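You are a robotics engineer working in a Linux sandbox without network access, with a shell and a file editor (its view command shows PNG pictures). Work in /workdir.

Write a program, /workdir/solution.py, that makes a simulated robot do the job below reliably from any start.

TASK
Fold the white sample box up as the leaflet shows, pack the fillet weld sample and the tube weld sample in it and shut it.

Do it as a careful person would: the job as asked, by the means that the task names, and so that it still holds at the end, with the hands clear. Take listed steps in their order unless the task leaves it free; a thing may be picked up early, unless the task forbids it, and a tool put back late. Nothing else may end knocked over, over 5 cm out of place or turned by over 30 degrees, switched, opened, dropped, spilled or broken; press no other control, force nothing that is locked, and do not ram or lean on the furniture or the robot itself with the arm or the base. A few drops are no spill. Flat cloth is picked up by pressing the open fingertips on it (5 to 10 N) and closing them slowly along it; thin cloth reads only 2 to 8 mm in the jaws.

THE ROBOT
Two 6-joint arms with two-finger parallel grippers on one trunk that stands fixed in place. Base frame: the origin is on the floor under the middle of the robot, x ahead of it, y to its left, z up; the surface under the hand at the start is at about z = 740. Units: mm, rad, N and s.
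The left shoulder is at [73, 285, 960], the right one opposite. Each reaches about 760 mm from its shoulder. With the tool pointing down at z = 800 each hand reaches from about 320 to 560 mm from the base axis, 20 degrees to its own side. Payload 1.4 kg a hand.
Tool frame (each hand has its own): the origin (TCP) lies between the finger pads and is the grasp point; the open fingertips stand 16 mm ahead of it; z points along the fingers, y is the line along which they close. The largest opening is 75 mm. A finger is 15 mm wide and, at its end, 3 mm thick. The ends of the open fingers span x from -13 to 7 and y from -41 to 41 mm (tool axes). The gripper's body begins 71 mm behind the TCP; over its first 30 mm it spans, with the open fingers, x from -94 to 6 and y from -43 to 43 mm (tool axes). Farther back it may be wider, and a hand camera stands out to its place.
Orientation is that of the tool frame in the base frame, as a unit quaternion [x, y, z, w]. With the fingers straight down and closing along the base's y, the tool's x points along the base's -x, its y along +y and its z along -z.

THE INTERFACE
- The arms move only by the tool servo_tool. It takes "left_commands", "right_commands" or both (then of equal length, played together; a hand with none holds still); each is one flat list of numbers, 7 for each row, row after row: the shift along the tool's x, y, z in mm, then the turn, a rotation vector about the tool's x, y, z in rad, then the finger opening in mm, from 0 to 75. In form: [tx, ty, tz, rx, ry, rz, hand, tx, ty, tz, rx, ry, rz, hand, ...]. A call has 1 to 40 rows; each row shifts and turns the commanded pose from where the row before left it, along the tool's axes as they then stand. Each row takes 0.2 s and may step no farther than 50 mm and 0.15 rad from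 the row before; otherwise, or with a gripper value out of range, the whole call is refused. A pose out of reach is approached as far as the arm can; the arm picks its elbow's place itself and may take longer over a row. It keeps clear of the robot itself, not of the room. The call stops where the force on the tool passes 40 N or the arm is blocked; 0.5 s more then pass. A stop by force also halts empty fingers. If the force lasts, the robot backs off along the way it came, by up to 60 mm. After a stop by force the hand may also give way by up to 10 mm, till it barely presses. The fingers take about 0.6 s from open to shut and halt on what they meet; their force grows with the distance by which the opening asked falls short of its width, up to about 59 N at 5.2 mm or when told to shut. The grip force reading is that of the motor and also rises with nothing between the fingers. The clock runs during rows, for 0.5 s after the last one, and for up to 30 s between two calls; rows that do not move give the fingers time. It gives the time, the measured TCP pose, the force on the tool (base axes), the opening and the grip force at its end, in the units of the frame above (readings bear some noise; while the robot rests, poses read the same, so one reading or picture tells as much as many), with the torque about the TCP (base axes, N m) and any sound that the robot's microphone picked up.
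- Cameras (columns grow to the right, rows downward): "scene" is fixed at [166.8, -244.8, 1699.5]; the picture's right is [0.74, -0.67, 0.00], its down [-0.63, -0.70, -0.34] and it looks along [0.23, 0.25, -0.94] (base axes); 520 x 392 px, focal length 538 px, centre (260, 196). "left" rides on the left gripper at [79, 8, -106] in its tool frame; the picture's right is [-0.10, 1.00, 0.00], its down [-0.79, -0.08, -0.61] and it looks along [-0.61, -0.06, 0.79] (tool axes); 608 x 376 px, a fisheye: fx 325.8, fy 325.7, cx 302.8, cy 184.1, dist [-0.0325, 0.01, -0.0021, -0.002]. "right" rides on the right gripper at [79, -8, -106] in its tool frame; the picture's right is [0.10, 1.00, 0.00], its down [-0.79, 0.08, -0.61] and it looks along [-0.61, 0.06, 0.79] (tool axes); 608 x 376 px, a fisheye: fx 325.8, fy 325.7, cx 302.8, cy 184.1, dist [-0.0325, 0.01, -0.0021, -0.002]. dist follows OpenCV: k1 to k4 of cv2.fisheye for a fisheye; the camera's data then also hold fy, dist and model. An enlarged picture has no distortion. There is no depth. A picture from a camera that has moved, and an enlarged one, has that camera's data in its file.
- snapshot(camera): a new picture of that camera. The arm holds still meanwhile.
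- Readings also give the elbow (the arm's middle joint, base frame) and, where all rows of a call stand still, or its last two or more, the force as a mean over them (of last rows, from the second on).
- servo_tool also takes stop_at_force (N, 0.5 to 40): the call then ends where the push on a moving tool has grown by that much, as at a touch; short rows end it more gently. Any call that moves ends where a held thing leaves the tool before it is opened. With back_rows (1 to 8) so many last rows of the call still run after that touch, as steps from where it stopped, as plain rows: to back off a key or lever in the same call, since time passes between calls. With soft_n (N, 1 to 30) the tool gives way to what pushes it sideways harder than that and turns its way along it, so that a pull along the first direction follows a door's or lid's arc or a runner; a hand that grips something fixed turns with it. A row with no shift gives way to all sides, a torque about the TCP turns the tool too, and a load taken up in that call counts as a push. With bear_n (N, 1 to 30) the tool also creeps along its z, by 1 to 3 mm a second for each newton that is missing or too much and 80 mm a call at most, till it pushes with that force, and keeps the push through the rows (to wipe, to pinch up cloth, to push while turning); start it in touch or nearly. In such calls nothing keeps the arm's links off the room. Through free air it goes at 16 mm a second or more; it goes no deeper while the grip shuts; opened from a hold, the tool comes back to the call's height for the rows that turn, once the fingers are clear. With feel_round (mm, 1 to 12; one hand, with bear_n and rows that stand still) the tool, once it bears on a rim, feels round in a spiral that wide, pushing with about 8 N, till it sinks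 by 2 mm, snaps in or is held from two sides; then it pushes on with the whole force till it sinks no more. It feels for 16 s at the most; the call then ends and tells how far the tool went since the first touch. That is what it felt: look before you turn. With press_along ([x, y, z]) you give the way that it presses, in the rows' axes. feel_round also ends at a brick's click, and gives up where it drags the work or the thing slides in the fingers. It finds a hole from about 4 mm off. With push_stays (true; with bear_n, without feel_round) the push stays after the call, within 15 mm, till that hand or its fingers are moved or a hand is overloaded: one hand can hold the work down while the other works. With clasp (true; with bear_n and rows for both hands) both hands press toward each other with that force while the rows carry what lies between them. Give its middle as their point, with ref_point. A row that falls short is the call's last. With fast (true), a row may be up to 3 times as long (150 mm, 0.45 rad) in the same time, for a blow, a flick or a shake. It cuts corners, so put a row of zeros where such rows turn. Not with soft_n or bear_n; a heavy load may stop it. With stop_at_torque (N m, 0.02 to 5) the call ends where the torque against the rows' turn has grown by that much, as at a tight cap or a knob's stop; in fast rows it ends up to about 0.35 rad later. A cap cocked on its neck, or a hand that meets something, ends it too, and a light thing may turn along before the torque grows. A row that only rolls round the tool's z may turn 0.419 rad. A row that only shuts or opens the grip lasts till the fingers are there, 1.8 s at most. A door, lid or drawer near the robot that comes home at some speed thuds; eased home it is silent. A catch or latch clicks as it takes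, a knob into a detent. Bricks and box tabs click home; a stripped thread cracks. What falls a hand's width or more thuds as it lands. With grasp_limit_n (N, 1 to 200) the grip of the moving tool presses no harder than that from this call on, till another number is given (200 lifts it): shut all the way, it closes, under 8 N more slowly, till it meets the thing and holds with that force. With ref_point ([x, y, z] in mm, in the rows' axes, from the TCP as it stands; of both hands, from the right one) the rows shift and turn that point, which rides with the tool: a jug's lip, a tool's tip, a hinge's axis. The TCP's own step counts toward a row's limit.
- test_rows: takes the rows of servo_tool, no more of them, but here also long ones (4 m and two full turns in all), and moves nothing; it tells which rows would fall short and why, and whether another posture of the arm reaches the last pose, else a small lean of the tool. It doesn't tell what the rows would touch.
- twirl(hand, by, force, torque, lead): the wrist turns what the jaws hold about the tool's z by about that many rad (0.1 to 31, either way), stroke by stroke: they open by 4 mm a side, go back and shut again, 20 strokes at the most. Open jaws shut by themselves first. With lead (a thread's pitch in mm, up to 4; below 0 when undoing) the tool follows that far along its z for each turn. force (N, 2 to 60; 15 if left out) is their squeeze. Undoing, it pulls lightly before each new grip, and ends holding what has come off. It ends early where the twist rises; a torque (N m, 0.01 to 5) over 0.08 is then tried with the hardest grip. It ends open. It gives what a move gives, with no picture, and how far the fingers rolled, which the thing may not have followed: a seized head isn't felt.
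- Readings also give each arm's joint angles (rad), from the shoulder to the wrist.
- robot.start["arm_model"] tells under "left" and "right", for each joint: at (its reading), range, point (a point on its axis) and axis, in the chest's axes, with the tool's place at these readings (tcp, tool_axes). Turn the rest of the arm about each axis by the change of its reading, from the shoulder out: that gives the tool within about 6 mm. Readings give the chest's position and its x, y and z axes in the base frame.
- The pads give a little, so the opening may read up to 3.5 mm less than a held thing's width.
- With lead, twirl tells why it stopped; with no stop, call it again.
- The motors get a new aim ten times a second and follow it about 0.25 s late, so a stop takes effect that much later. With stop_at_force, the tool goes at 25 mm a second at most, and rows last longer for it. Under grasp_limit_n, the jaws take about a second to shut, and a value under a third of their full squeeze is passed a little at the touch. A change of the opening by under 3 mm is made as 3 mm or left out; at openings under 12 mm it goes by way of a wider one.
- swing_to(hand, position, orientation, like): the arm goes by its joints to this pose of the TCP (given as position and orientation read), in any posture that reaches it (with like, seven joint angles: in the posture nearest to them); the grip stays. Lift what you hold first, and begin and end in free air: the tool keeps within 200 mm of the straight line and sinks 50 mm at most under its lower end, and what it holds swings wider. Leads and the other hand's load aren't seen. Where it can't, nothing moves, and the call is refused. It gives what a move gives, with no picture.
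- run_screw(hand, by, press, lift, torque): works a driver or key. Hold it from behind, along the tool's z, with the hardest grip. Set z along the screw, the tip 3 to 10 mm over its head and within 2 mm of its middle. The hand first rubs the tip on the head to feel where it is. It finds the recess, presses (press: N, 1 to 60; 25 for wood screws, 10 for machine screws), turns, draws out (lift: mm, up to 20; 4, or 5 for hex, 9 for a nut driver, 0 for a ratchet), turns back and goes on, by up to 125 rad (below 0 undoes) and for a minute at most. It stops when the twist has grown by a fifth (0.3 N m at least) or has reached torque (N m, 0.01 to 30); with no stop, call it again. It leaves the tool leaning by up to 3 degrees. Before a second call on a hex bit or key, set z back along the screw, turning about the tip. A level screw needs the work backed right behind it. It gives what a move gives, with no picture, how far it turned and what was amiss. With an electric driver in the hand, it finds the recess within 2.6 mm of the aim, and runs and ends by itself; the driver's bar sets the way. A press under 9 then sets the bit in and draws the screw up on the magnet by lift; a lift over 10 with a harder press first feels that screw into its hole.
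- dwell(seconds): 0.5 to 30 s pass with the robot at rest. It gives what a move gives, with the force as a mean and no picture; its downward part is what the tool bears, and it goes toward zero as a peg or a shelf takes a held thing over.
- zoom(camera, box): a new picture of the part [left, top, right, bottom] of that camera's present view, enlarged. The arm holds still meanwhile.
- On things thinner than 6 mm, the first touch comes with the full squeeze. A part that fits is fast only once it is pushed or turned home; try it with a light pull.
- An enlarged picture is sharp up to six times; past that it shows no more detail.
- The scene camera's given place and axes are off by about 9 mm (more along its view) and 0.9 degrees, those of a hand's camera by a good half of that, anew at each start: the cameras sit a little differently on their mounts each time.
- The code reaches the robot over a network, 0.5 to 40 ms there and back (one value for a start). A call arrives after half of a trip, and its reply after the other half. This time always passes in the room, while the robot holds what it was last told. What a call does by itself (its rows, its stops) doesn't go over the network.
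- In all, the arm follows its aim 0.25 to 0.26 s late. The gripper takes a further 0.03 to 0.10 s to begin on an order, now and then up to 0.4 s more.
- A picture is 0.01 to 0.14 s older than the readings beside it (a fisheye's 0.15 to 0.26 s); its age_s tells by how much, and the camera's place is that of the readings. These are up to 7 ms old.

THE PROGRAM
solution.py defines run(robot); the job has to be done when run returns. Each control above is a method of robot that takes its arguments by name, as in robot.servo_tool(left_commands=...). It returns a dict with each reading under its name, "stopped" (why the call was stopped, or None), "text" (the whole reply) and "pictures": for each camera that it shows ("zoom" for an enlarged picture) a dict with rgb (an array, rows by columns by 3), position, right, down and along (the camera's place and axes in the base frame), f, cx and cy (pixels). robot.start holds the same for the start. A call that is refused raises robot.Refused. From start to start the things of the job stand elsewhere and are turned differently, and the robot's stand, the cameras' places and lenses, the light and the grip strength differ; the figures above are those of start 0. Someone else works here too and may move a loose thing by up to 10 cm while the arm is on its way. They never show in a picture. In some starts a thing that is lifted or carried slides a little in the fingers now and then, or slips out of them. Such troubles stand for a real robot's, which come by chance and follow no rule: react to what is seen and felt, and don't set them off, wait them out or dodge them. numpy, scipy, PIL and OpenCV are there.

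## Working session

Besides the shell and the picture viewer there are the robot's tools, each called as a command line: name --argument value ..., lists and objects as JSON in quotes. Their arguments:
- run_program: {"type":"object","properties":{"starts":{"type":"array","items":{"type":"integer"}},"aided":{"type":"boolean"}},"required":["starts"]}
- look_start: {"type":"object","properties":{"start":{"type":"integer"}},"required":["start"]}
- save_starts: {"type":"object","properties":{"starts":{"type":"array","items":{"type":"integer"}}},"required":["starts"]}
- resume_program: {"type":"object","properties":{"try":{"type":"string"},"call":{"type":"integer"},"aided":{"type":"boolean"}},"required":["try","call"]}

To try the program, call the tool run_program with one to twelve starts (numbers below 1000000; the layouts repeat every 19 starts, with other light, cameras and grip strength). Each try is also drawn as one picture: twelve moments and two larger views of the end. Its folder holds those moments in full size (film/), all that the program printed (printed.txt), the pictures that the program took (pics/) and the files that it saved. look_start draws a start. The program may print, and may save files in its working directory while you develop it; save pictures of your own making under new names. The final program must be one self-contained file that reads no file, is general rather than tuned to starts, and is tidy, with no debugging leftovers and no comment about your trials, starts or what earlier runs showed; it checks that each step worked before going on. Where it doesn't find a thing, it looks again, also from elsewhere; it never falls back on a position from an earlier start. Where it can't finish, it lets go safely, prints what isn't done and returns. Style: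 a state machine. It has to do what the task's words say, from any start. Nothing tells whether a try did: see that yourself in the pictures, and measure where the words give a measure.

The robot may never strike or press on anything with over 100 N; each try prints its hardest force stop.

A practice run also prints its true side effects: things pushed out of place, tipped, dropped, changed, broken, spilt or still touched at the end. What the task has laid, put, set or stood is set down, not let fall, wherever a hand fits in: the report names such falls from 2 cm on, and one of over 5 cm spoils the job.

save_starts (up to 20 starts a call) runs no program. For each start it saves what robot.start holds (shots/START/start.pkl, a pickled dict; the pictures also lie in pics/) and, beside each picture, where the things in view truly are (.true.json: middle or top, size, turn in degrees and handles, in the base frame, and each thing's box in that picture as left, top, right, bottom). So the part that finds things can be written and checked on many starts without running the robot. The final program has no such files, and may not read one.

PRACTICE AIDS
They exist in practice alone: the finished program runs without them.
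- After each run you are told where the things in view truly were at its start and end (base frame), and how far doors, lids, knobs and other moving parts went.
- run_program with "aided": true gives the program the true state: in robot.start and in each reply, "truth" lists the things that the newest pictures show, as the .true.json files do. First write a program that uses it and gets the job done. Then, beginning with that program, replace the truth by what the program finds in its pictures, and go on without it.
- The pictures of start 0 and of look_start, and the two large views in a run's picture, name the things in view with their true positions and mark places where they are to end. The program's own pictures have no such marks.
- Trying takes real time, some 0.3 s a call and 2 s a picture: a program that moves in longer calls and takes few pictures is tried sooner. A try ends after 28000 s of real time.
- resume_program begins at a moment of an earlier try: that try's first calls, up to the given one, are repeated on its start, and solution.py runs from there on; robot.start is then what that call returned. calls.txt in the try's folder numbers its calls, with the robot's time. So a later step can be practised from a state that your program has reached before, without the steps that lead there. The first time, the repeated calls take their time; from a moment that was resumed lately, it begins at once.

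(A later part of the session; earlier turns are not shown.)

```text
truly, parts that move: white sample box lid flap turns from 90 (shut) to 0 (open) degrees: 0 at the start, 0 to 139.3 on the way, 85.3 at the end; white sample box inner wall turns from 90 (shut) to 0 (open) degrees: -0 at the start, -0 to 108.9 on the way, 95.3 at the end; white sample box left lid wing turns from 90 (shut) to 0 (open) degrees: 0 at the start, 0 to 172 on the way, 89.8 at the end; white sample box wall top turns from 90 (shut) to 0 (open) degrees: -0 at the start, -0.2 to 97.8 on the way, 84 at the end; white sample box left front ear turns from 90 (shut) to 0 (open) degrees: -0 at the start, -75.4 to 172 on the way, 89.6 at the end; white sample box lid turns from 90 (shut) to 0 (open) degrees: 0 at the start, -0.6 to 94.5 on the way, 94.5 at the end; white sample box front wall turns from 90 (shut) to 0 (open) degrees: -0 at the start, -3 to 90.5 on the way, 89.6 at the end; white sample box left back ear turns from 90 (shut) to 0 (open) degrees: 0 at the start, -75.4 to 172 on the way, 89.5 at the end

start 117: the program ran to its end; ended at 1126 s after 655 calls; force stops 0; side effects: none; picture: runs/152_start117/film.png
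truly, at the start (base frame, mm): white sample box middle [408.0, 188.0, 741.0], turned 11.0 degrees; fillet weld sample middle [671.0, 42.0, 749.0], turned 39.0 degrees; white sample box inside top [408.0, 190.0, 743.0], turned 11.0 degrees; tube weld sample middle [470.0, -90.0, 751.0], turned 3.0 degrees; white sample box left back ear middle [284.0, 274.0, 741.0], turned to 0.0 degrees (shut 90.0, open 0.0); white sample box left side middle [304.0, 168.0, 741.0], turned to -0.0 degrees (shut 90.0, open 0.0); white sample box left front ear middle [325.0, 63.0, 741.0], turned to -0.0 degrees (shut 90.0, open 0.0); white sample box inner wall middle [441.0, 16.0, 741.0], turned to -0.0 degrees (shut 90.0, open 0.0); white sample box back wall middle [387.0, 297.0, 741.0], turned to -0.0 degrees (shut 90.0, open 0.0); white sample box wall top middle [435.0, 48.0, 741.0], turned to -0.0 degrees (shut 90.0, open 0.0); white sample box front wall middle [429.0, 80.0, 741.0], turned to -0.0 degrees (shut 90.0, open 0.0); white sample box left lid wing middle [274.0, 386.0, 741.0], turned to 0.0 degrees (shut 90.0, open 0.0); white sample box lid middle [367.0, 401.0, 741.0], turned to 0.0 degrees (shut 90.0, open 0.0); white sample box right back ear middle [491.0, 314.0, 741.0], turned to 0.0 degrees (shut 90.0, open 0.0); white sample box right side middle [512.0, 208.0, 741.0], turned to -0.0 degrees (shut 90.0, open 0.0); white sample box right lid wing middle [459.0, 422.0, 741.0], turned to 0.0 degrees (shut 90.0, open 0.0)
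truly, at the end (base frame, mm): white sample box wall top middle [399.0, -210.0, 800.0], turned to 88.8 degrees (shut 90.0, open 0.0); white sample box front wall middle [400.0, -214.0, 771.0], turned to 89.5 degrees (shut 90.0, open 0.0); white sample box inner wall middle [399.0, -207.0, 771.0], turned to 90.5 degrees (shut 90.0, open 0.0); white sample box lid flap middle [399.0, -202.0, 769.0], turned to 85.3 degrees (shut 90.0, open 0.0); white sample box left side middle [323.0, -133.0, 771.0], turned to 91.3 degrees (shut 90.0, open 0.0); white sample box left lid wing middle [327.0, -128.0, 774.0], turned to 90.1 degrees (shut 90.0, open 0.0); white sample box lid middle [398.0, -125.0, 796.0], turned to 94.5 degrees (shut 90.0, open 0.0); white sample box right side middle [475.0, -131.0, 771.0], turned to 89.9 degrees (shut 90.0, open 0.0); white sample box back wall middle [398.0, -49.0, 771.0], turned to 88.0 degrees (shut 90.0, open 0.0); large ball finial middle [446.0, 670.0, 766.0], turned -90.0 degrees
truly, parts that move: white sample box left back ear turns from 90 (shut) to 0 (open) degrees: 0 at the start, -76.5 to 172 on the way, 89.8 at the end; white sample box left side turns from 90 (shut) to 0 (open) degrees: -0 at the start, -0 to 160.6 on the way, 91.3 at the end; white sample box left front ear turns from 90 (shut) to 0 (open) degrees: -0 at the start, -76.6 to 172 on the way, 89.6 at the end; white sample box inner wall turns from 90 (shut) to 0 (open) degrees: -0 at the start, -0 to 113.8 on the way, 90.5 at the end; white sample box back wall turns from 90 (shut) to 0 (open) degrees: -0 at the start, -1.9 to 90.5 on the way, 88 at the end; white sample box wall top turns from 90 (shut) to 0 (open) degrees: -0 at the start, -0.2 to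 96.9 on the way, 88.8 at the end; white sample box front wall turns from 90 (shut) to 0 (open) degrees: -0 at the start, -0 to 90.5 on the way, 89.5 at the end; white sample box left lid wing turns from 90 (shut) to 0 (open) degrees: 0 at the start, 0 to 172 on the way, 90.1 at the end

start 118: the program ran to its end; ended at 1074 s after 640 calls; force stops 0; side effects: none; picture: runs/152_start118/film.png
truly, at the start (base frame, mm): white sample box middle [310.0, 110.0, 741.0], turned -33.0 degrees; fillet weld sample middle [454.0, -66.0, 749.0], turned -171.0 degrees; white sample box inside top [311.0, 111.0, 743.0], turned -33.0 degrees; tube weld sample middle [575.0, -176.0, 751.0], turned -52.0 degrees; white sample box back wall middle [369.0, 203.0, 741.0], turned to -0.0 degrees (shut 90.0, open 0.0); white sample box right front ear middle [341.0, -38.0, 741.0], turned to -0.0 degrees (shut 90.0, open 0.0); white sample box right back ear middle [457.0, 144.0, 741.0], turned to 0.0 degrees (shut 90.0, open 0.0); white sample box inner wall middle [215.0, -38.0, 741.0], turned to -0.0 degrees (shut 90.0, open 0.0); white sample box wall top middle [233.0, -11.0, 741.0], turned to -0.0 degrees (shut 90.0, open 0.0); white sample box right side middle [399.0, 53.0, 741.0], turned to -0.0 degrees (shut 90.0, open 0.0); white sample box front wall middle [250.0, 17.0, 741.0], turned to -0.0 degrees (shut 90.0, open 0.0); white sample box left back ear middle [279.0, 258.0, 741.0], turned to 0.0 degrees (shut 90.0, open 0.0); white sample box left side middle [221.0, 167.0, 741.0], turned to -0.0 degrees (shut 90.0, open 0.0); white sample box lid middle [426.0, 292.0, 741.0], turned to 0.0 degrees (shut 90.0, open 0.0); white sample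 box right lid wing middle [508.0, 244.0, 741.0], turned to 0.0 degrees (shut 90.0, open 0.0); white sample box left lid wing middle [349.0, 346.0, 741.0], turned to 0.0 degrees (shut 90.0, open 0.0)
truly, at the end (base frame, mm): white sample box middle [372.0, -159.0, 741.0], turned -1.0 degrees; white sample box wall top middle [371.0, -237.0, 800.0], turned to 85.0 degrees (shut 90.0, open 0.0); white sample box front wall middle [371.0, -241.0, 771.0], turned to 89.5 degrees (shut 90.0, open 0.0); white sample box lid flap middle [371.0, -229.0, 776.0], turned to 88.0 degrees (shut 90.0, open 0.0); white sample box inner wall middle [371.0, -233.0, 771.0], turned to 94.3 degrees (shut 90.0, open 0.0); white sample box left lid wing middle [300.0, -154.0, 777.0], turned to 89.8 degrees (shut 90.0, open 0.0); white sample box left side middle [295.0, -158.0, 771.0], turned to 89.3 degrees (shut 90.0, open 0.0); white sample box lid middle [372.0, -152.0, 800.0], turned to 91.9 degrees (shut 90.0, open 0.0); white sample box right side middle [449.0, -160.0, 771.0], turned to 89.3 degrees (shut 90.0, open 0.0); white sample box left back ear middle [326.0, -80.0, 771.0], turned to 89.5 degrees (shut 90.0, open 0.0); white sample box back wall middle [373.0, -76.0, 771.0], turned to 87.9 degrees (shut 90.0, open 0.0); large ball finial middle [396.0, 670.0, 766.0], turned -90.0 degrees; small ball finial middle [466.0, 670.0, 760.0], turned -90.0 degrees
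truly, parts that move: white sample box back wall turns from 90 (shut) to 0 (open) degrees: -0 at the start, -0.9 to 90.5 on the way, 87.9 at the end; white sample box right front ear turns from 90 (shut) to 0 (open) degrees: -0 at the start, -49.5 to 172 on the way, 89.6 at the end; white sample box right back ear turns from 90 (shut) to 0 (open) degrees: 0 at the start, -40.7 to 172 on the way, 89.5 at the end; white sample box inner wall turns from 90 (shut) to 0 (open) degrees: -0 at the start, -0 to 108.9 on the way, 94.3 at the end; white sample box wall top turns from 90 (shut) to 0 (open) degrees: -0 at the start, -0.2 to 97.2 on the way, 85 at the end; white sample box right side turns from 90 (shut) to 0 (open) degrees: -0 at the start, -0 to 152.3 on the way, 89.3 at the end; white sample box front wall turns from 90 (shut) to 0 (open) degrees: -0 at the start, -0.2 to 90.5 on the way, 89.5 at the end; white sample box left back ear turns from 90 (shut) to 0 (open) degrees: 0 at the start, -32.3 to 172 on the way, 89.5 at the end

start 119: the program ran to its end; ended at 1202 s after 684 calls; force stops 0; side effects: none; picture: runs/152_start119/film.png
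truly, at the start (base frame, mm): white sample box middle [469.0, 127.0, 741.0], turned 9.0 degrees; fillet weld sample middle [575.0, -111.0, 749.0], turned 61.0 degrees; white sample box inside top [469.0, 129.0, 743.0], turned 9.0 degrees; tube weld sample middle [413.0, -221.0, 751.0], turned 122.0 degrees; large ball finial middle [446.0, 620.0, 766.0], turned -90.0 degrees; white sample box lid flap middle [418.0, 440.0, 741.0], turned to 0.0 degrees (shut 90.0, open 0.0); white sample box left front ear middle [383.0, 4.0, 741.0], turned to -0.0 degrees (shut 90.0, open 0.0); large ball finial middle [446.0, 690.0, 766.0], turned -90.0 degrees; white sample box left lid wing middle [340.0, 329.0, 741.0], turned to 0.0 degrees (shut 90.0, open 0.0); small ball finial middle [516.0, 620.0, 760.0], turned -90.0 degrees; white sample box lid middle [434.0, 341.0, 741.0], turned to 0.0 degrees (shut 90.0, open 0.0); white sample box inner wall middle [498.0, -45.0, 741.0], turned to -0.0 degrees (shut 90.0, open 0.0); white sample box wall top middle [493.0, -14.0, 741.0], turned to -0.0 degrees (shut 90.0, open 0.0); white sample box front wall middle [487.0, 18.0, 741.0], turned to -0.0 degrees (shut 90.0, open 0.0); small ball finial middle [516.0, 690.0, 760.0], turned -90.0 degrees; white sample box left side middle [365.0, 110.0, 741.0], turned to -0.0 degrees (shut 90.0, open 0.0)
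truly, at the end (base frame, mm): white sample box wall top middle [404.0, -215.0, 800.0], turned to 87.9 degrees (shut 90.0, open 0.0); white sample box front wall middle [404.0, -219.0, 771.0], turned to 89.5 degrees (shut 90.0, open 0.0); white sample box inner wall middle [404.0, -212.0, 771.0], turned to 91.4 degrees (shut 90.0, open 0.0); white sample box lid flap middle [404.0, -207.0, 770.0], turned to 85.9 degrees (shut 90.0, open 0.0); white sample box left side middle [325.0, -139.0, 771.0], turned to 89.7 degrees (shut 90.0, open 0.0); white sample box left lid wing middle [330.0, -135.0, 774.0], turned to 90.3 degrees (shut 90.0, open 0.0); white sample box lid middle [402.0, -130.0, 797.0], turned to 93.9 degrees (shut 90.0, open 0.0); white sample box right side middle [479.0, -135.0, 771.0], turned to 89.7 degrees (shut 90.0, open 0.0); white sample box back wall middle [399.0, -54.0, 771.0], turned to 88.0 degrees (shut 90.0, open 0.0); large ball finial middle [446.0, 620.0, 766.0], turned -90.0 degrees; small ball finial middle [516.0, 620.0, 760.0], turned -90.0 degrees; large ball finial middle [446.0, 690.0, 766.0], turned -90.0 degrees
truly, parts that move: white sample box lid flap turns from 90 (shut) to 0 (open) degrees: 0 at the start, 0 to 140.8 on the way, 85.9 at the end; white sample box left front ear turns from 90 (shut) to 0 (open) degrees: -0 at the start, -43.9 to 172 on the way, 89.6 at the end; white sample box left lid wing turns from 90 (shut) to 0 (open) degrees: 0 at the start, 0 to 172 on the way, 90.3 at the end; white sample box lid turns from 90 (shut) to 0 (open) degrees: 0 at the start, -0.4 to 94 on the way, 93.9 at the end; white sample box inner wall turns from 90 (shut) to 0 (open) degrees: -0 at the start, -0.9 to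 113.3 on the way, 91.4 at the end; white sample box wall top turns from 90 (shut) to 0 (open) degrees: -0 at the start, -0.9 to 97.9 on the way, 87.9 at the end; white sample box front wall turns from 90 (shut) to 0 (open) degrees: -0 at the start, -0 to 90.6 on the way, 89.5 at the end; white sample box left side turns from 90 (shut) to 0 (open) degrees: -0 at the start, -0 to 150.8 on the way, 89.7 at the end

start 120: the program ran to its end; ended at 1172 s after 656 calls; force stops 0; side effects: none; picture: runs/152_start120/film.png
truly, at the start (base frame, mm): white sample box middle [429.0, -124.0, 741.0], turned -33.0 degrees; fillet weld sample middle [257.0, -386.0, 749.0], turned -132.0 degrees; white sample box inside top [430.0, -122.0, 743.0], turned -33.0 degrees; tube weld sample middle [350.0, -452.0, 751.0], turned -60.0 degrees; white sample box left side middle [340.0, -67.0, 741.0], turned to -0.0 degrees (shut 90.0, open 0.0); white sample box left back ear middle [398.0, 24.0, 741.0], turned to 0.0 degrees (shut 90.0, open 0.0); white sample box left front ear middle [282.0, -158.0, 741.0], turned to -0.0 degrees (shut 90.0, open 0.0); white sample box back wall middle [488.0, -30.0, 741.0], turned to -0.0 degrees (shut 90.0, open 0.0); white sample box front wall middle [369.0, -217.0, 741.0], turned to -0.0 degrees (shut 90.0, open 0.0); white sample box left lid wing middle [468.0, 112.0, 741.0], turned to 0.0 degrees (shut 90.0, open 0.0); white sample box wall top middle [352.0, -244.0, 741.0], turned to -0.0 degrees (shut 90.0, open 0.0); white sample box inner wall middle [334.0, -271.0, 741.0], turned to -0.0 degrees (shut 90.0, open 0.0); white sample box lid middle [545.0, 58.0, 741.0], turned to 0.0 degrees (shut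 90.0, open 0.0); white sample box right side middle [518.0, -181.0, 741.0], turned to -0.0 degrees (shut 90.0, open 0.0); white sample box right back ear middle [576.0, -90.0, 741.0], turned to 0.0 degrees (shut 90.0, open 0.0); white sample box right front ear middle [460.0, -271.0, 741.0], turned to -0.0 degrees (shut 90.0, open 0.0)
truly, at the end (base frame, mm): white sample box middle [421.0, -184.0, 741.0], turned -1.0 degrees; white sample box wall top middle [420.0, -263.0, 800.0], turned to 86.0 degrees (shut 90.0, open 0.0); white sample box lid flap middle [420.0, -254.0, 777.0], turned to 88.2 degrees (shut 90.0, open 0.0); white sample box front wall middle [419.0, -266.0, 771.0], turned to 89.5 degrees (shut 90.0, open 0.0); white sample box inner wall middle [420.0, -259.0, 771.0], turned to 93.3 degrees (shut 90.0, open 0.0); white sample box left lid wing middle [349.0, -179.0, 778.0], turned to 89.2 degrees (shut 90.0, open 0.0); white sample box left side middle [345.0, -182.0, 771.0], turned to 89.3 degrees (shut 90.0, open 0.0); white sample box lid middle [422.0, -177.0, 800.0], turned to 91.6 degrees (shut 90.0, open 0.0); white sample box right lid wing middle [493.0, -182.0, 778.0], turned to 90.7 degrees (shut 90.0, open 0.0); white sample box right side middle [497.0, -186.0, 771.0], turned to 91.0 degrees (shut 90.0, open 0.0); white sample box back wall middle [423.0, -101.0, 771.0], turned to 87.8 degrees (shut 90.0, open 0.0); leaflet middle [668.0, -362.0, 873.0], turned -148.0 degrees
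truly, parts that move: white sample box left side turns from 90 (shut) to 0 (open) degrees: -0 at the start, -0 to 150.8 on the way, 89.3 at the end; white sample box left back ear turns from 90 (shut) to 0 (open) degrees: 0 at the start, -36.3 to 172 on the way, 89.8 at the end; white sample box left front ear turns from 90 (shut) to 0 (open) degrees: -0 at the start, -44.2 to 172 on the way, 89.6 at the end; white sample box back wall turns from 90 (shut) to 0 (open) degrees: -0 at the start, -0.3 to 90.5 on the way, 87.8 at the end; white sample box front wall turns from 90 (shut) to 0 (open) degrees: -0 at the start, -0.1 to 90.5 on the way, 89.5 at the end; white sample box left lid wing turns from 90 (shut) to 0 (open) degrees: 0 at the start, -0.2 to 172 on the way, 89.2 at the end; white sample box wall top turns from 90 (shut) to 0 (open) degrees: -0 at the start, -0.1 to 97.7 on the way, 86 at the end; white sample box inner wall turns from 90 (shut) to 0 (open) degrees: -0 at the start, -0 to 111.2 on the way, 93.3 at the end

start 121: the program ran to its end; ended at 873 s after 497 calls; force stops 0; side effects: none; picture: runs/152_start121/film.png
truly, at the start (base frame, mm): white sample box middle [388.0, 127.0, 741.0], turned -6.0 degrees; fillet weld sample middle [502.0, -119.0, 749.0], turned -79.0 degrees; white sample box inside top [388.0, 129.0, 743.0], turned -6.0 degrees; tube weld sample middle [623.0, -99.0, 751.0], turned 14.0 degrees; white sample box inner wall middle [371.0, -47.0, 741.0], turned to -0.0 degrees (shut 90.0, open 0.0); white sample box wall top middle [374.0, -16.0, 741.0], turned to -0.0 degrees (shut 90.0, open 0.0); white sample box left front ear middle [272.0, 30.0, 741.0], turned to -0.0 degrees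 (shut 90.0, open 0.0); white sample box front wall middle [377.0, 17.0, 741.0], turned to -0.0 degrees (shut 90.0, open 0.0); white sample box left side middle [283.0, 137.0, 741.0], turned to -0.0 degrees (shut 90.0, open 0.0); white sample box left back ear middle [294.0, 244.0, 741.0], turned to 0.0 degrees (shut 90.0, open 0.0); white sample box right front ear middle [482.0, 9.0, 741.0], turned to -0.0 degrees (shut 90.0, open 0.0); white sample box back wall middle [399.0, 237.0, 741.0], turned to -0.0 degrees (shut 90.0, open 0.0); white sample box left lid wing middle [316.0, 355.0, 741.0], turned to 0.0 degrees (shut 90.0, open 0.0); white sample box right side middle [493.0, 116.0, 741.0], turned to -0.0 degrees (shut 90.0, open 0.0); white sample box right back ear middle [504.0, 223.0, 741.0], turned to 0.0 degrees (shut 90.0, open 0.0); white sample box lid middle [410.0, 342.0, 741.0], turned to 0.0 degrees (shut 90.0, open 0.0)
truly, at the end (base frame, mm): white sample box middle [397.0, 29.0, 742.0], turned -18.0 degrees; fillet weld sample middle [482.0, -173.0, 749.0], turned -79.0 degrees; white sample box inside top [398.0, 30.0, 743.0], turned -18.0 degrees; tube weld sample middle [623.0, -99.0, 751.0], turned 14.0 degrees; white sample box left lid wing middle [377.0, 267.0, 742.0], turned to 0.1 degrees (shut 90.0, open 0.0); white sample box lid middle [466.0, 234.0, 742.0], turned to -0.0 degrees (shut 90.0, open 0.0); white sample box left back ear middle [376.0, 116.0, 771.0], turned to 93.6 degrees (shut 90.0, open 0.0); white sample box lid flap middle [497.0, 329.0, 742.0], turned to 0.2 degrees (shut 90.0, open 0.0); white sample box back wall middle [432.0, 134.0, 742.0], turned to 0.0 degrees (shut 90.0, open 0.0); white sample box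 left side middle [324.0, 53.0, 771.0], turned to 89.2 degrees (shut 90.0, open 0.0); white sample box wall top middle [373.0, -46.0, 800.0], turned to 84.9 degrees (shut 90.0, open 0.0); white sample box front wall middle [372.0, -49.0, 771.0], turned to 89.5 degrees (shut 90.0, open 0.0); white sample box right front ear middle [417.0, -60.0, 770.0], turned to 89.6 degrees (shut 90.0, open 0.0); white sample box inner wall middle [374.0, -42.0, 771.0], turned to 94.4 degrees (shut 90.0, open 0.0); white sample box right back ear middle [466.0, 87.0, 770.0], turned to 93.0 degrees (shut 90.0, open 0.0); white sample box left front ear middle [328.0, -31.0, 771.0], turned to 89.6 degrees (shut 90.0, open 0.0)
truly, parts that move: white sample box inner wall turns from 90 (shut) to 0 (open) degrees: -0 at the start, -0 to 109.7 on the way, 94.4 at the end; white sample box wall top turns from 90 (shut) to 0 (open) degrees: -0 at the start, -0.1 to 98.1 on the way, 84.9 at the end; white sample box left front ear turns from 90 (shut) to 0 (open) degrees: -0 at the start, -45.3 to 172 on the way, 89.6 at the end; white sample box front wall turns from 90 (shut) to 0 (open) degrees: -0 at the start, -0 to 90.5 on the way, 89.5 at the end; white sample box left side turns from 90 (shut) to 0 (open) degrees: -0 at the start, -0 to 151.1 on the way, 89.2 at the end; white sample box left back ear turns from 90 (shut) to 0 (open) degrees: 0 at the start, -36.7 to 172 on the way, 93.6 at the end; white sample box right front ear turns from 90 (shut) to 0 (open) degrees: -0 at the start, -75.1 to 172 on the way, 89.6 at the end; white sample box back wall turns from 90 (shut) to 0 (open) degrees: -0 at the start, -0.5 to 0.6 on the way, 0 at the end

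start 122: the program ran to its end; ended at 1311 s after 740 calls; force stops 0; side effects: none; picture: runs/152_start122/film.png
truly, at the start (base frame, mm): white sample box middle [445.0, 154.0, 741.0], turned -10.0 degrees; fillet weld sample middle [326.0, -121.0, 749.0], turned 7.0 degrees; white sample box inside top [446.0, 156.0, 743.0], turned -10.0 degrees; tube weld sample middle [582.0, -92.0, 751.0], turned -48.0 degrees; white sample box inner wall middle [415.0, -18.0, 741.0], turned to -0.0 degrees (shut 90.0, open 0.0); white sample box wall top middle [421.0, 13.0, 741.0], turned to -0.0 degrees (shut 90.0, open 0.0); white sample box left front ear middle [323.0, 66.0, 741.0], turned to -0.0 degrees (shut 90.0, open 0.0); white sample box front wall middle [427.0, 45.0, 741.0], turned to -0.0 degrees (shut 90.0, open 0.0); white sample box left lid wing middle [390.0, 387.0, 741.0], turned to 0.0 degrees (shut 90.0, open 0.0); large ball finial middle [446.0, 620.0, 766.0], turned -90.0 degrees; white sample box left back ear middle [360.0, 278.0, 741.0], turned to 0.0 degrees (shut 90.0, open 0.0); white sample box right front ear middle [531.0, 30.0, 741.0], turned to -0.0 degrees (shut 90.0, open 0.0); white sample box lid flap middle [500.0, 467.0, 741.0], turned to 0.0 degrees (shut 90.0, open 0.0); white sample box lid middle [483.0, 367.0, 741.0], turned to 0.0 degrees (shut 90.0, open 0.0); white sample box left side middle [341.0, 172.0, 741.0], turned to -0.0 degrees (shut 90.0, open 0.0); large ball finial middle [446.0, 690.0, 766.0], turned -90.0 degrees
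truly, at the end (base frame, mm): white sample box wall top middle [401.0, -231.0, 799.0], turned to 90.7 degrees (shut 90.0, open 0.0); white sample box front wall middle [401.0, -234.0, 771.0], turned to 89.5 degrees (shut 90.0, open 0.0); white sample box inner wall middle [401.0, -227.0, 771.0], turned to 88.6 degrees (shut 90.0, open 0.0); white sample box lid flap middle [401.0, -223.0, 772.0], turned to 86.7 degrees (shut 90.0, open 0.0); white sample box left lid wing middle [326.0, -150.0, 776.0], turned to 89.6 degrees (shut 90.0, open 0.0); white sample box left side middle [322.0, -155.0, 771.0], turned to 89.8 degrees (shut 90.0, open 0.0); white sample box lid middle [399.0, -146.0, 798.0], turned to 93.2 degrees (shut 90.0, open 0.0); white sample box right side middle [475.0, -151.0, 771.0], turned to 89.4 degrees (shut 90.0, open 0.0); white sample box back wall middle [397.0, -70.0, 771.0], turned to 87.9 degrees (shut 90.0, open 0.0); large ball finial middle [446.0, 620.0, 766.0], turned -90.0 degrees; small ball finial middle [516.0, 620.0, 760.0], turned -90.0 degrees; large ball finial middle [446.0, 690.0, 766.0], turned -90.0 degrees
truly, parts that move: white sample box inner wall turns from 90 (shut) to 0 (open) degrees: -0 at the start, -0 to 113.5 on the way, 88.6 at the end; white sample box wall top turns from 90 (shut) to 0 (open) degrees: -0 at the start, -0.3 to 98.1 on the way, 90.7 at the end; white sample box left front ear turns from 90 (shut) to 0 (open) degrees: -0 at the start, -49.3 to 172 on the way, 89.6 at the end; white sample box front wall turns from 90 (shut) to 0 (open) degrees: -0 at the start, -0 to 90.5 on the way, 89.5 at the end; white sample box left lid wing turns from 90 (shut) to 0 (open) degrees: 0 at the start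, 0 to 172 on the way, 89.6 at the end; white sample box left back ear turns from 90 (shut) to 0 (open) degrees: 0 at the start, -39.4 to 172 on the way, 89.5 at the end; white sample box right front ear turns from 90 (shut) to 0 (open) degrees: -0 at the start, -77 to 172 on the way, 89.6 at the end; white sample box lid flap turns from 90 (shut) to 0 (open) degrees: 0 at the start, 0 to 141.3 on the way, 86.7 at the end
```

```bash
cd /workdir && cp tmp/final_candidate_A.py solution.py; awk '/^STATE.* pack/{p=1} p' runs/152_start121/log.txt | grep -v '   \. \|   & ' | cut -c1-200 | head -120
```

```text
STATE 451 t807 cpu96 pack
  look 456 r FAIL err [3 8 2] 
  look   spot  tub/tub [10  7] 1 fil/fil [11  4] 1 | loose 3
STATE 456 t816 cpu98 pack
  look 459 r 0.52/92 err [3 3 1] 
  look   spot  tub/tub [ 7 13] 2 | loose 3
STATE 459 t824 cpu101 pack
  look 462 r 0.53/93 err [3 3 1] 
  look   spot  tub/tub [ 7 13] 2 | loose 3
STATE 462 t828 cpu103 pack
  look 465 r FAIL err [3 3 1] 
  look   spot  tub/tub [8 9] 1 | loose 3
STATE 465 t832 cpu105 pack
  look 468 r FAIL err [3 3 1] 
  look   spot  tub/tub [8 9] 1 | loose 3
STATE 468 t835 cpu108 pack
  look 471 r FAIL err [3 3 1] 
  look   spot  tub/tub [ 8 10] 2 | loose 3
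STATE 471 t839 cpu110 pack
  look 474 r FAIL err [3 3 1] 
  look   spot  tub/tub [7 9] 1 | loose 3
STATE 474 t843 cpu113 pack
  look 477 r FAIL err [3 3 1] 
  look   spot  tub/tub [ 8 10] 1 | loose 3
STATE 477 t846 cpu115 pack
  look 480 r FAIL err [3 3 1] 
  look   spot  tub/tub [7 9] 1 | loose 3
STATE 480 t850 cpu118 pack
  look 483 r FAIL err [3 3 1] 
  look   spot  tub/tub [7 9] 1 | loose 3
STATE 483 t853 cpu120 pack
  look 486 r FAIL err [3 3 1] 
  look   spot  tub/tub [8 9] 1 | loose 3
STATE 486 t857 cpu123 pack
  look 489 r FAIL err [3 3 1] 
  look   spot  tub/tub [8 9] 1 | loose 3
STATE 489 t861 cpu125 pack
  look 492 r FAIL err [3 3 1] 
  look   spot  tub/tub [8 9] 1 | loose 3
STATE 492 t865 cpu128 pack
  look 495 r FAIL err [3 3 1] 
  look   spot  tub/tub [8 9] 1 | loose 3
END t873 cpu131 pack failed S-=89 be+=93 be-=94 fe+=90 fe-=90 F=90 T=85 I=94
```

```bash
cd /workdir && awk '/^STATE.* pack/{p=1} p' runs/152_start112/log.txt | grep -v '   \. \|   & \|  look [0-9]' | cut -c1-200 | head -150
```

```text
STATE 398 t719 cpu104 pack
  look   spot  fil/fil [5 4] 1 | loose 2
  look   spot  tub/tub [6 4] 0 | loose 1
  look   spot  tub/tub [5 4] 2 fil/fil [6 2] 1 | loose 1
STATE 421 t750 cpu107 pack
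  look   spot  tub/tub [7 2] 0 | loose 1
  look   spot  tub/tub [6 6] 0 | loose 1
STATE 435 t769 cpu109 pack
  look   spot  tub/tub [9 1] 0 | loose 1
  look   spot  fil/fil [6 1] -0 | loose 0
  look   spot  tub/tub [3 1] -0 fil/fil [3 1] 1 | loose 0
STATE 456 t799 cpu111 fold wing+
 SHUNT [ 350. -105.    0.]
  -> box=347,-92,741,-2,0
 job 473 l z[ -2   0 -10] x[ -2 -10   0] hold [-40 185] z[  3   0 -10] 
   touch 5.6 off [10  0  1]
   crept [ 0 -1  2]
   under: [ 0  0 -2] w+=10 box=347,-92,742,-2,0 | rise 6 [-22  -3  -4] w+=123 
   top [ 1 -2  1]  w+=172 box=347,-92,741,-2,0
  = w+=91 box=347,-92,742,-2,0 | est w+=91
STATE 497 t869 cpu126 fold wing-
 SHUNT [ 381.3 -109.    -1. ]
  -> T=89 I=90 box=376,-104,741,-2,0
 SHUNT [ 398.  -138.2   -1.1]
  -> I=91 box=391,-134,741,-2,0
   ?? call 524 right hand would fall short: row 16, 17, 18 (row 16: the arm would meet the other arm; short by 13.0 mm and 0.035 rad; no clear posture reaches the last pose from here; it does with the
   ?? call 525 right hand would fall short: row 15, 16, 17 (row 15: the arm would meet the other arm; short by 12.0 mm and 0.035 rad; no clear posture reaches the last pose from here; it does with the
   ?? call 526 right hand would fall short: row 25, 26, 27 (row 25: the arm would meet the other arm; short by 13.0 mm and 0.035 rad; no clear posture reaches the last pose from here; it does with the
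   ?? call 527 right hand would fall short: row 23 (row 23: the arm would meet the other arm; short by 4.0 mm and 0.035 rad; no clear posture reaches the last pose from here; it does with the tool tur
   ?? call 528 right hand would fall short: row 21 (row 21: the arm would meet the other arm; short by 8.0 mm and 0.0 rad; no clear posture reaches the last pose from here; it does with the tool turne
   ?? call 529 right hand would fall short: row 21, 22, 23 (row 21: the arm would meet the other arm; short by 13.0 mm and 0.035 rad; no clear posture reaches the last pose from here; it does with the
   ?? call 530 right hand would fall short: row 20 (row 20: the arm would meet the other arm; short by 6.0 mm and 0.017 rad; no clear posture reaches the last pose from here; it does with the tool tur
   ?? call 534 right hand would fall short: row 28 (row 28: the arm would meet the other arm; short by 28.0 mm and 0.0 rad; no clear posture reaches the last pose from here; it does with the tool turn
   ?? call 535 right hand would fall short: row 1, 2 (row 1: the arm would meet the other arm; short by 5.0 mm and 0.017 rad; another posture of the arm reaches the last pose)
   ?? call 536 right hand would fall short: row 1, 2, 3, 4, 5, 6, 7, 8, 9, 10, 11, 12, 13 (row 1: the arm would meet the other arm; short by 14.0 mm and 0.035 rad; another posture of the arm reaches t
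   ?? call 537 right hand would fall short: row 1, 2, 3, 4, 5, 6, 7, 8, 9, 10, 11, 12 (row 1: the arm would meet the other arm; short by 16.0 mm and 0.035 rad; another posture of the arm reaches the l
 job 549 r z[  2   0 -10] x[ -2 -10   0] hold [ 40 280] z[ 0 -5 -8] margin 7
   touch 5.2 off [-8 -1  1]
   crept [ 2 -1  3]
   under: [ 0  0 -3] w-=8 box=391,-134,742,-2,0 | rise 6 [1 1 5] w-=89 
   top [4 0 2]  w-=172
  = w-=90 | est w-=90
STATE 571 t1042 cpu199 fold flap
 job 585 l z[  0  -2 -10] x[-10   2   0] hold [  0 180] z[  0   3 -10] 
   touch 6.0 off [-1  6  1]
   crept [1 0 2]
   under: [ 0  0 -5] fl=6 box=391,-134,741,-2,0 | rise 7 [ 5 -4 -1] fl=92 
   top [  3 -13  -6]  fl=153 box=391,-134,742,-2,0
  = fl=78 box=391,-134,741,-2,0 | est fl=78
STATE 608 t1092 cpu201 raise_lid
 job 620 l z[ 0 -6 -8] x[-10   0   0] hold [  0 -78] z[ 0  5 -8] 
   touch 4.0 off [ 2 10  1]
   crept [0 2 2]
   under: [ 0  0 -1] F=90 L=4 | rise 0 [ 0  0 -1]  
   top [-3 -8 -9]  L=47
  = L=18 | est L=19
STATE 633 t1131 cpu203 shut_lid
 job 637 l z[ 0 -7 -7] x[-10   0   0] hold [  0 -78] z[ 0  5 -8] 
  = be-=104 L=52 w-=90 fl=69 box=394,-135,741,-3,0 | est B=16 L=54 w+=88
  =  | est fl=87
STATE 663 t1181 cpu206 shut_lid
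 job 711 l z[ 2 -7 -7] x[-10  -2  -2] hold [  0 -78] z[ 0  5 -8] 
  = L=52 fl=74 | est B=5
  = B=3 | est B=3 w+=90 fl=75
STATE 752 t1326 cpu214 spread side+
 job 763 l z[ 4 -3 -9] x[ 1  9 -3] hold [-25 -78] z[ 3  5 -8] 
STATE 764 t1346 cpu215 spread side-
 SHUNT [375.   0.  15.]
  -> L=53 box=378,-10,741,14,0
 job 784 l z[-4 -3 -9] x[-1  9 -3] hold [-25 -78] z[ 3  5 -8] 
STATE 785 t1389 cpu219 shut_lid
 job 794 l z[-2 -6 -8] x[-10   1   2] hold [-25 -78] z[ 3  5 -8] 
  = B=3 L=52 fl=67 | est B=14 L=40
  =  | est fl=86
STATE 822 t1450 cpu223 shut_lid
 job 833 l z[ 2 -6 -8] x[-10  -1  -2] hold [  0 -78] z[ 0  5 -8] 
  = B=4 L=52 fl=61 | est B=17 L=35
  =  | est 
STATE 861 t1516 cpu228 shut_lid
 job 881 l z[-2 -7 -7] x[-10   2   2] hold [  0 -78] z[ 0  5 -8] 
  = B=8 box=372,7,741,18,0 | est B=91 L=88
STATE 924 t1624 cpu236 check_lid
END t1633 cpu238 None be+=103 be-=104 F=90 T=86 I=93 B=7 L=61 w+=91 w-=90 fl=76
```

```bash
cd /workdir && sed -n '/^STATE 633/,/^STATE 752/p' runs/152_start112/log.txt | cut -c1-190; sed -n '/^def shut/,$p' src/j_steps.py
```

```text
STATE 633 t1131 cpu203 shut_lid
  look 636 l 0.72/183 err [3 2 1] T-4 I+3 
 job 637 l z[ 0 -7 -7] x[-10   0   0] hold [  0 -78] z[ 0  5 -8] 
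   . l tip [  0.4  -1.2 117.7] w 0 miss [ 0  9 10] felt [0 1 0] | be+=165 T=91 I=89 L=101 w+=110 w-=106 box=392,-134,741,-2,0
   . r tip [   0.9 -117.2  115.8] w 0 miss [-1 -2 -2] felt [ 0 -1  1] | 
   . l tip [ 0.  -7.3 98.3] w 0 miss [0 1 9] felt [0 0 0] | be+=172 be-=172 L=112 w+=107 w-=102
   . l tip [  1.2 -13.4 104.2] w 0 miss [-1  7  3] felt [0 1 3] | w+=106
   . l tip [  2.4 -15.2 107.7] w 0 miss [-2  9  0] felt [0 2 4] | w-=100
   . r tip [ -1.6 -61.5  94.4] w 0 miss [ 1 -6 -4] felt [0 1 0] | w+=105
   & l tip [  2.1 -15.8 101.6] w 0 miss [-2  6  0] felt [0 1 0] | L=114 w+=107 w-=101
   & r tip [ -3.  -59.3  82.9] w 0 miss [ 3 -8 -4] felt [ 0 -1  2] | 
   & l tip [  2.  -19.5  92.6] w 0 miss [-2  7  1] felt [0 1 0] | S+=90 L=118 w+=109 w-=106
   & r tip [ -6.1 -60.6  72.9] w 0 miss [ 5 -9 -3] felt [1 0 1] | 
   & l tip [  2.1 -22.1  86.4] w 0 miss [-2  6 -5] felt [ 0  0 -2] | F=90 L=119 w+=112 w-=112
   & r tip [ -1.9 -66.6  73.3] w 0 miss [ 2 -9 -4] felt [ 0 -1  1] | 
   . r tip [   0.4 -116.6  116.7] w 0 miss [ 0 -3 -3] felt [ 0 -1  1] | T=90
   . l tip [  2.5 -25.1  82.4] w 0 miss [-3  3 -7] felt [ 1 -2 -4] | w+=117 w-=117 box=392,-135,741,-2,0
   . l tip [  2.5 -24.9  80.6] w 0 miss [-3  3 -5] felt [ 0 -1 -6] | w+=119 w-=119
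   . l tip [  2.3 -25.3  79.4] w 0 miss [-2  4 -4] felt [ 0 -1 -8] | w+=121 w-=121
   . l tip [  2.  -26.7  77.3] w 0 miss [ -2   0 -15] felt [  1  -3 -11] | T=89 I=90 w+=124 w-=124 box=392,-136,741,-2,0
   . l tip [  2.1 -27.   76.8] w 0 miss [ -2   0 -14] felt [  0  -3 -11] | S+=89 T=88 I=92
   . l tip [  1.9 -27.4  76.4] w 0 miss [ -2   1 -14] felt [  0  -3 -12] | w+=125 w-=125
   . l tip [  0.2 -26.9 113.4] w 0 miss [0 1 9] felt [0 0 0] | be-=166 T=87 I=93 L=109 w+=102 w-=101
  look 661 s FAIL err [0 3 2] be--10 fl+19 B? L? 
  look 662 l 0.62/128 err [ 2 13  1] be--10 fl+18 
  = be-=104 L=52 w-=90 fl=69 box=394,-135,741,-3,0 | est B=16 L=54 w+=88
  look 663 l 0.63/129 err [ 2 13  1] be--10 fl+17 
  =  | est fl=87
STATE 663 t1181 cpu206 shut_lid
  look 666 r 0.91/98 err [1 5 0] be+-10 be--10 w+-3 fl+16 
  look 671 l 0.52/119 err [ 26 -64   0] be+-10 be--10 w+-3 fl+16 
  look 677 r FAIL err [ 26 -65   0] be+-10 be--10 w+-3 fl+16 
  look 680 r 0.89/88 err [6 3 0] be+-10 be--10 w+-3 fl+16 
  look 683 r 0.94/97 err [4 2 0] be+-10 be--10 w+-3 fl+16 
  look 688 l 0.49/122 err [ 25 -62   0] be+-10 be--10 w+-3 fl+16 
  look 694 r FAIL err [ 25 -62   0] be+-10 be--10 w+-3 fl+16 
  look 697 r 0.88/87 err [6 3 0] be+-10 be--10 w+-3 
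  look 700 r 0.94/97 err [4 2 0] be+-10 be--10 w+-3 fl+16 
  look 705 l FAIL err [4 2 0] be+-10 be--10 w+-3 fl+16 
  look 708 l 0.58/242 err [3 3 0] be+-10 be--10 w+-3 w--3 
 job 711 l z[ 2 -7 -7] x[-10  -2  -2] hold [  0 -78] z[ 0  5 -8] 
   . l tip [ -1.9   7.4 133.8] w 0 miss [ 2  0 -6] felt [ 1 -3 -2] | be+=106 be-=110 fe-=91 F=90 L=86 w+=91 fl=97 box=394,-134,741,-3,0
   . r tip [   2.2 -118.8  112.1] w 0 miss [-2  0  2] felt [0 0 0] | be+=119 be-=123 fe-=90 F=90 w-=91 fl=96 box=395,-136,741,-4,0
   . l tip [  4.3 -13.6 107.9] w 0 miss [-4  7  0] felt [-1  2  0] | be+=144 be-=145 L=113 w+=103 w-=103 fl=94 box=398,-141,741,-5,0
   . l tip [  4.  -13.5 107.3] w 0 miss [-4  7  0] felt [-1  3  0] | 
   . l tip [  3.5 -12.3 105.7] w 0 miss [-3  6  2] felt [-2  3  1] | fl=96
   . r tip [ -0.9 -58.5  91.9] w 0 miss [ 0 -9 -2] felt [ 0 -1  1] | 
   & l tip [  3.  -15.9 101.8] w 0 miss [-3  6  0] felt [0 1 0] | be+=149 be-=150 L=117
   & r tip [ -2.6 -58.9  80.5] w 0 miss [ 2 -9 -1] felt [ 0 -1  1] | 
   & l tip [  3.1 -23.9  96.3] w 0 miss [-3 11 -3] felt [-1  3  1] | be+=155 be-=156 L=121
   & r tip [ -2.9 -60.8  71.6] w 0 miss [ 2 -9 -1] felt [0 0 1] | 
   & l tip [  5. -30.  92.] w 0 miss [ -5  14 -10] felt [-1  3  0] | be+=160 be-=160 L=125
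   & r tip [ -2.9 -66.4  70.4] w 0 miss [ 2 -9 -1] felt [ 0 -1  1] | 
   . l tip [  2.9 -13.6 100.9] w 0 miss [-3  7  7] felt [-1  3  1] | be+=151 be-=152 L=118 fl=100 box=397,-140,741,-4,0
   . r tip [   2.  -118.9  114.6] w 0 miss [-2  0 -1] felt [0 0 0] | 
   . l tip [  2.9 -13.4 101. ] w 0 miss [-3  7  7] felt [-1  3  1] | 
   . l tip [  1.9 -12.9 105.4] w 0 miss [-2  6  2] felt [-1  2  2] | be+=148 be-=149 L=115 fl=98
   . l tip [  1.7 -12.6 105.8] w 0 miss [-2  6  2] felt [-1  3  3] | 
   . r tip [ -2.8 -56.7  92.8] w 0 miss [  2 -11  -3] felt [0 0 1] | 
   & l tip [  0.2 -16.9  99.6] w 0 miss [0 7 2] felt [0 1 0] | be+=151 be-=152 L=118
   & r tip [ -3.5 -56.7  82.8] w 0 miss [  3 -11  -4] felt [0 0 1] | 
   & l tip [  1.  -23.5  95. ] w 0 miss [-1 11 -2] felt [0 3 1] | be+=156 be-=157 L=122
   & r tip [ -4.3 -58.3  73.9] w 0 miss [  4 -11  -4] felt [0 0 1] | 
   & l tip [  2.2 -31.4  91.4] w 0 miss [ -2  15 -10] felt [-1  4  1] | be+=161 be-=161 L=125
   & r tip [ -4.9 -63.   72.1] w 0 miss [  4 -12  -3] felt [ 0 -1  1] | 
   . l tip [  1.  -13.9 100.4] w 0 miss [-1  8  7] felt [-1  3  1] | be+=152 be-=153 L=118 fl=100
   . r tip [   3.5 -119.2  111.9] w 0 miss [-3  0  2] felt [0 0 0] | 
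   . l tip [  1.  -13.7 100.4] w 0 miss [-1  7  7] felt [-1  3  1] | 
   . l tip [  0.6 -13.3 106.7] w 0 miss [-1  7  1] felt [-1  3  3] | be+=148 be-=150 L=114 w-=102 fl=97
   . l tip [  0.8 -13.1 106.6] w 0 miss [-1  7  1] felt [-1  4  3] | 
   . r tip [ -2.8 -53.7  95.6] w 0 miss [  2 -14  -5] felt [0 0 1] | 
   & l tip [ -0.8 -16.8  99.6] w 0 miss [1 7 2] felt [0 2 0] | be+=152 be-=153 L=119 fl=98
   & r tip [ -4.  -53.5  83.5] w 0 miss [  3 -14  -4] felt [0 0 1] | 
   & l tip [ -0.1 -22.9  95.7] w 0 miss [ 0 10 -2] felt [0 3 0] | be+=156 be-=157 L=122
   & r tip [ -2.7 -55.4  74.4] w 0 miss [  2 -14  -4] felt [-1 -1  2] | 
   & l tip [  1.3 -30.8  91. ] w 0 miss [-1 14 -9] felt [0 4 1] | be+=161 be-=162 L=125 fl=97
   & r tip [ -2.4 -61.4  74.2] w 0 miss [  2 -14  -5] felt [0 0 1] | 
   . l tip [  0.  -14.6 100.4] w 0 miss [0 8 7] felt [-1  3  1] | be+=152 be-=153 L=118 fl=99
   . r tip [   1.6 -118.8  112.7] w 0 miss [-2  0  1] felt [0 0 0] | 
   . l tip [  1.1 114.7 179.1] w 0 miss [-1 10  4] felt [-2  5  5] | be+=104 be-=104 L=68 w+=91 w-=90 fl=79
  look 747 s FAIL err [0 9 1] be--10 w--3 fl+12 B? L? 
  look 748 l 0.69/136 err [ 3 10  1] be--10 fl+12 
  = L=52 fl=74 | est B=5
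  look 749 l 0.68/137 err [ 3 10  1] be--10 fl? 
  look 752 l 0.84/193 err [4 7 0] be+-10 be--10 
  = B=3 | est B=3 w+=90 fl=75
STATE 752 t1326 cpu214 spread side+
def shut(crew, job):
    """One hand brings the lid over and presses it home once the other has tucked the flap in; False if the lid stays open."""
    stroke = crew.prepare(job)
    hand, (up, down, home, leave), hold = stroke.hand, stroke.phases, crew.hold
    crew.perform(hand, up)
    if crew.lack(hand, up[-1]) @ heading(*up[-2:]) > 11:  # A wing sits on its side wall.
        crew.perform(hand, up[::-1][:5])
        return False
    crew.hold = None
    crew.rig.move(hold.hand, Way(hold.anchor, 0.0))
    crew.perform(hold.hand, [tucking(hold, -78, 72, pace=4), tucking(hold, -108, 94, pace=10), tucking(hold, -112, 114, pace=12)])
    inside = any(tuck(crew, hand, down, hold, force) for force in (3.2, 4.2, 5.2))
    if inside:
        crew.guide(hand, home, within=3)
    crew.perform(hand, leave if inside else up[::-1][:5])
    return inside
```

```bash
cd /workdir && sed -n '/^def lid_corner/,$p' src/h_strokes.py; grep -n 'spot' runs/152_start121/log.txt | tail -22 | head -10
```

```text
def lid_corner(angles):
    return apply(panel_poses(angles)['lid'], [0, 293, 0])


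def close_job(back, lid):
    """Shut fingers get behind the raised lid, take it up by its far edge and push it over the box."""
    strokes = []
    corner = lid_corner({'back': back, 'lid': lid})
    start = math.degrees(math.atan2(corner[2], corner[1] - 81.5))
    for hand, R, finger, cost in grips(CROSSWISE, ((45, 0.0), (35, 0.5)), both_ways((14, 0.5), (28, 2.0))):
        def under(total, inward, upward, off=(0, 0, 0), pace=12.0):
            place, axes = on_lid(total, 153.2)
            return Way(finger_at(place + off + R @ [0, 9 * finger, 20], R), 0.0, axes @ [0, -inward, upward], pace)

        def behind(total, reach, force, pace=12.0):
            place, axes = on_lid(total, reach, -4.5)
            return Way(finger_at(place, R), 0.0, force * axes[:, 2], pace)

        up = [under(start, 0, 0, (0, 48, 50)), under(start, 0, 0, (0, 30, -2), 16), under(start, 0, 0, (0, 18, -4), 6),
              under(start, 0.8, 0.5, (0, 0, -4))]
        up += [under(a, np.interp(a, (15, 50), (0.8, 0)), 1.0) for a in np.linspace(start + 8, max(start + 12, 62), 4)]
        if back + lid > 60:
            face = panel_poses({'back': back, 'lid': lid})['lid']
            up = [Way(finger_at(apply(face, [0, 139.8 + reach, -off]), R), 0.0, pace=12)
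                  for reach, off in ((150, 45), (120, 20), (120, 4))]
        up += [behind(*stop) for stop in ((78, 128, 1.3), (95, 118, 1.6), (110, 112, 1.6), (125, 105, 1.6), (140, 100, 1.6))
               if stop[0] > back + lid + 8]
        home = [behind(174, 104, 2.5, 6), behind(181, 108, 2.5, 3)]
        strokes.append(Stroke(hand, cost, up, [behind(a, 100, 1.8, 4) for a in (154, 158, 163, 170)], home,
                              [behind(176, 108, 0, 6), Way(pose(p=60 * UP) @ home[-1].T, 0.0)]))
    return lid_job(strokes, [{'back': 90, 'lid': a} for a in (30, 50)])


def tucking(hold, y, z, force=0.0, pace=6.0):
    """The stop at which the hand that held the rim bears on an upright face above it."""
    place = np.array([apply(hold.T, TIP)[0], y, z])
    return Way(against(place, -CROSSWISE, hold.T[:3, :3], 0.0, 0), 0.0, force * CROSSWISE, pace)
57:  look   spot  fil/fil [7 8] 2 tub/tub [ 0 13] -0 | loose 2
73:  look   spot  tub/tub [ 6 10] -0 | loose 2
96:  look   spot  tub/tub [-2 15] -0 | loose 2
103:  look   spot  fil/tub [ 2 -4] -4 | loose 2
110:  look   spot  fil/fil [8 6] 4 | loose 2
116:  look   spot  fil/fil [8 8] 1 tub/tub [8 9] 2 | loose 3
137:  look   spot  fil/fil [11 12] 10 | loose 3
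154:  look   spot  tub/tub [11 10] 1 | loose 3
180:  look   spot  tub/tub [10  7] 1 fil/fil [11  4] 1 | loose 3
183:  look   spot  tub/tub [ 7 13] 2 | loose 3
```

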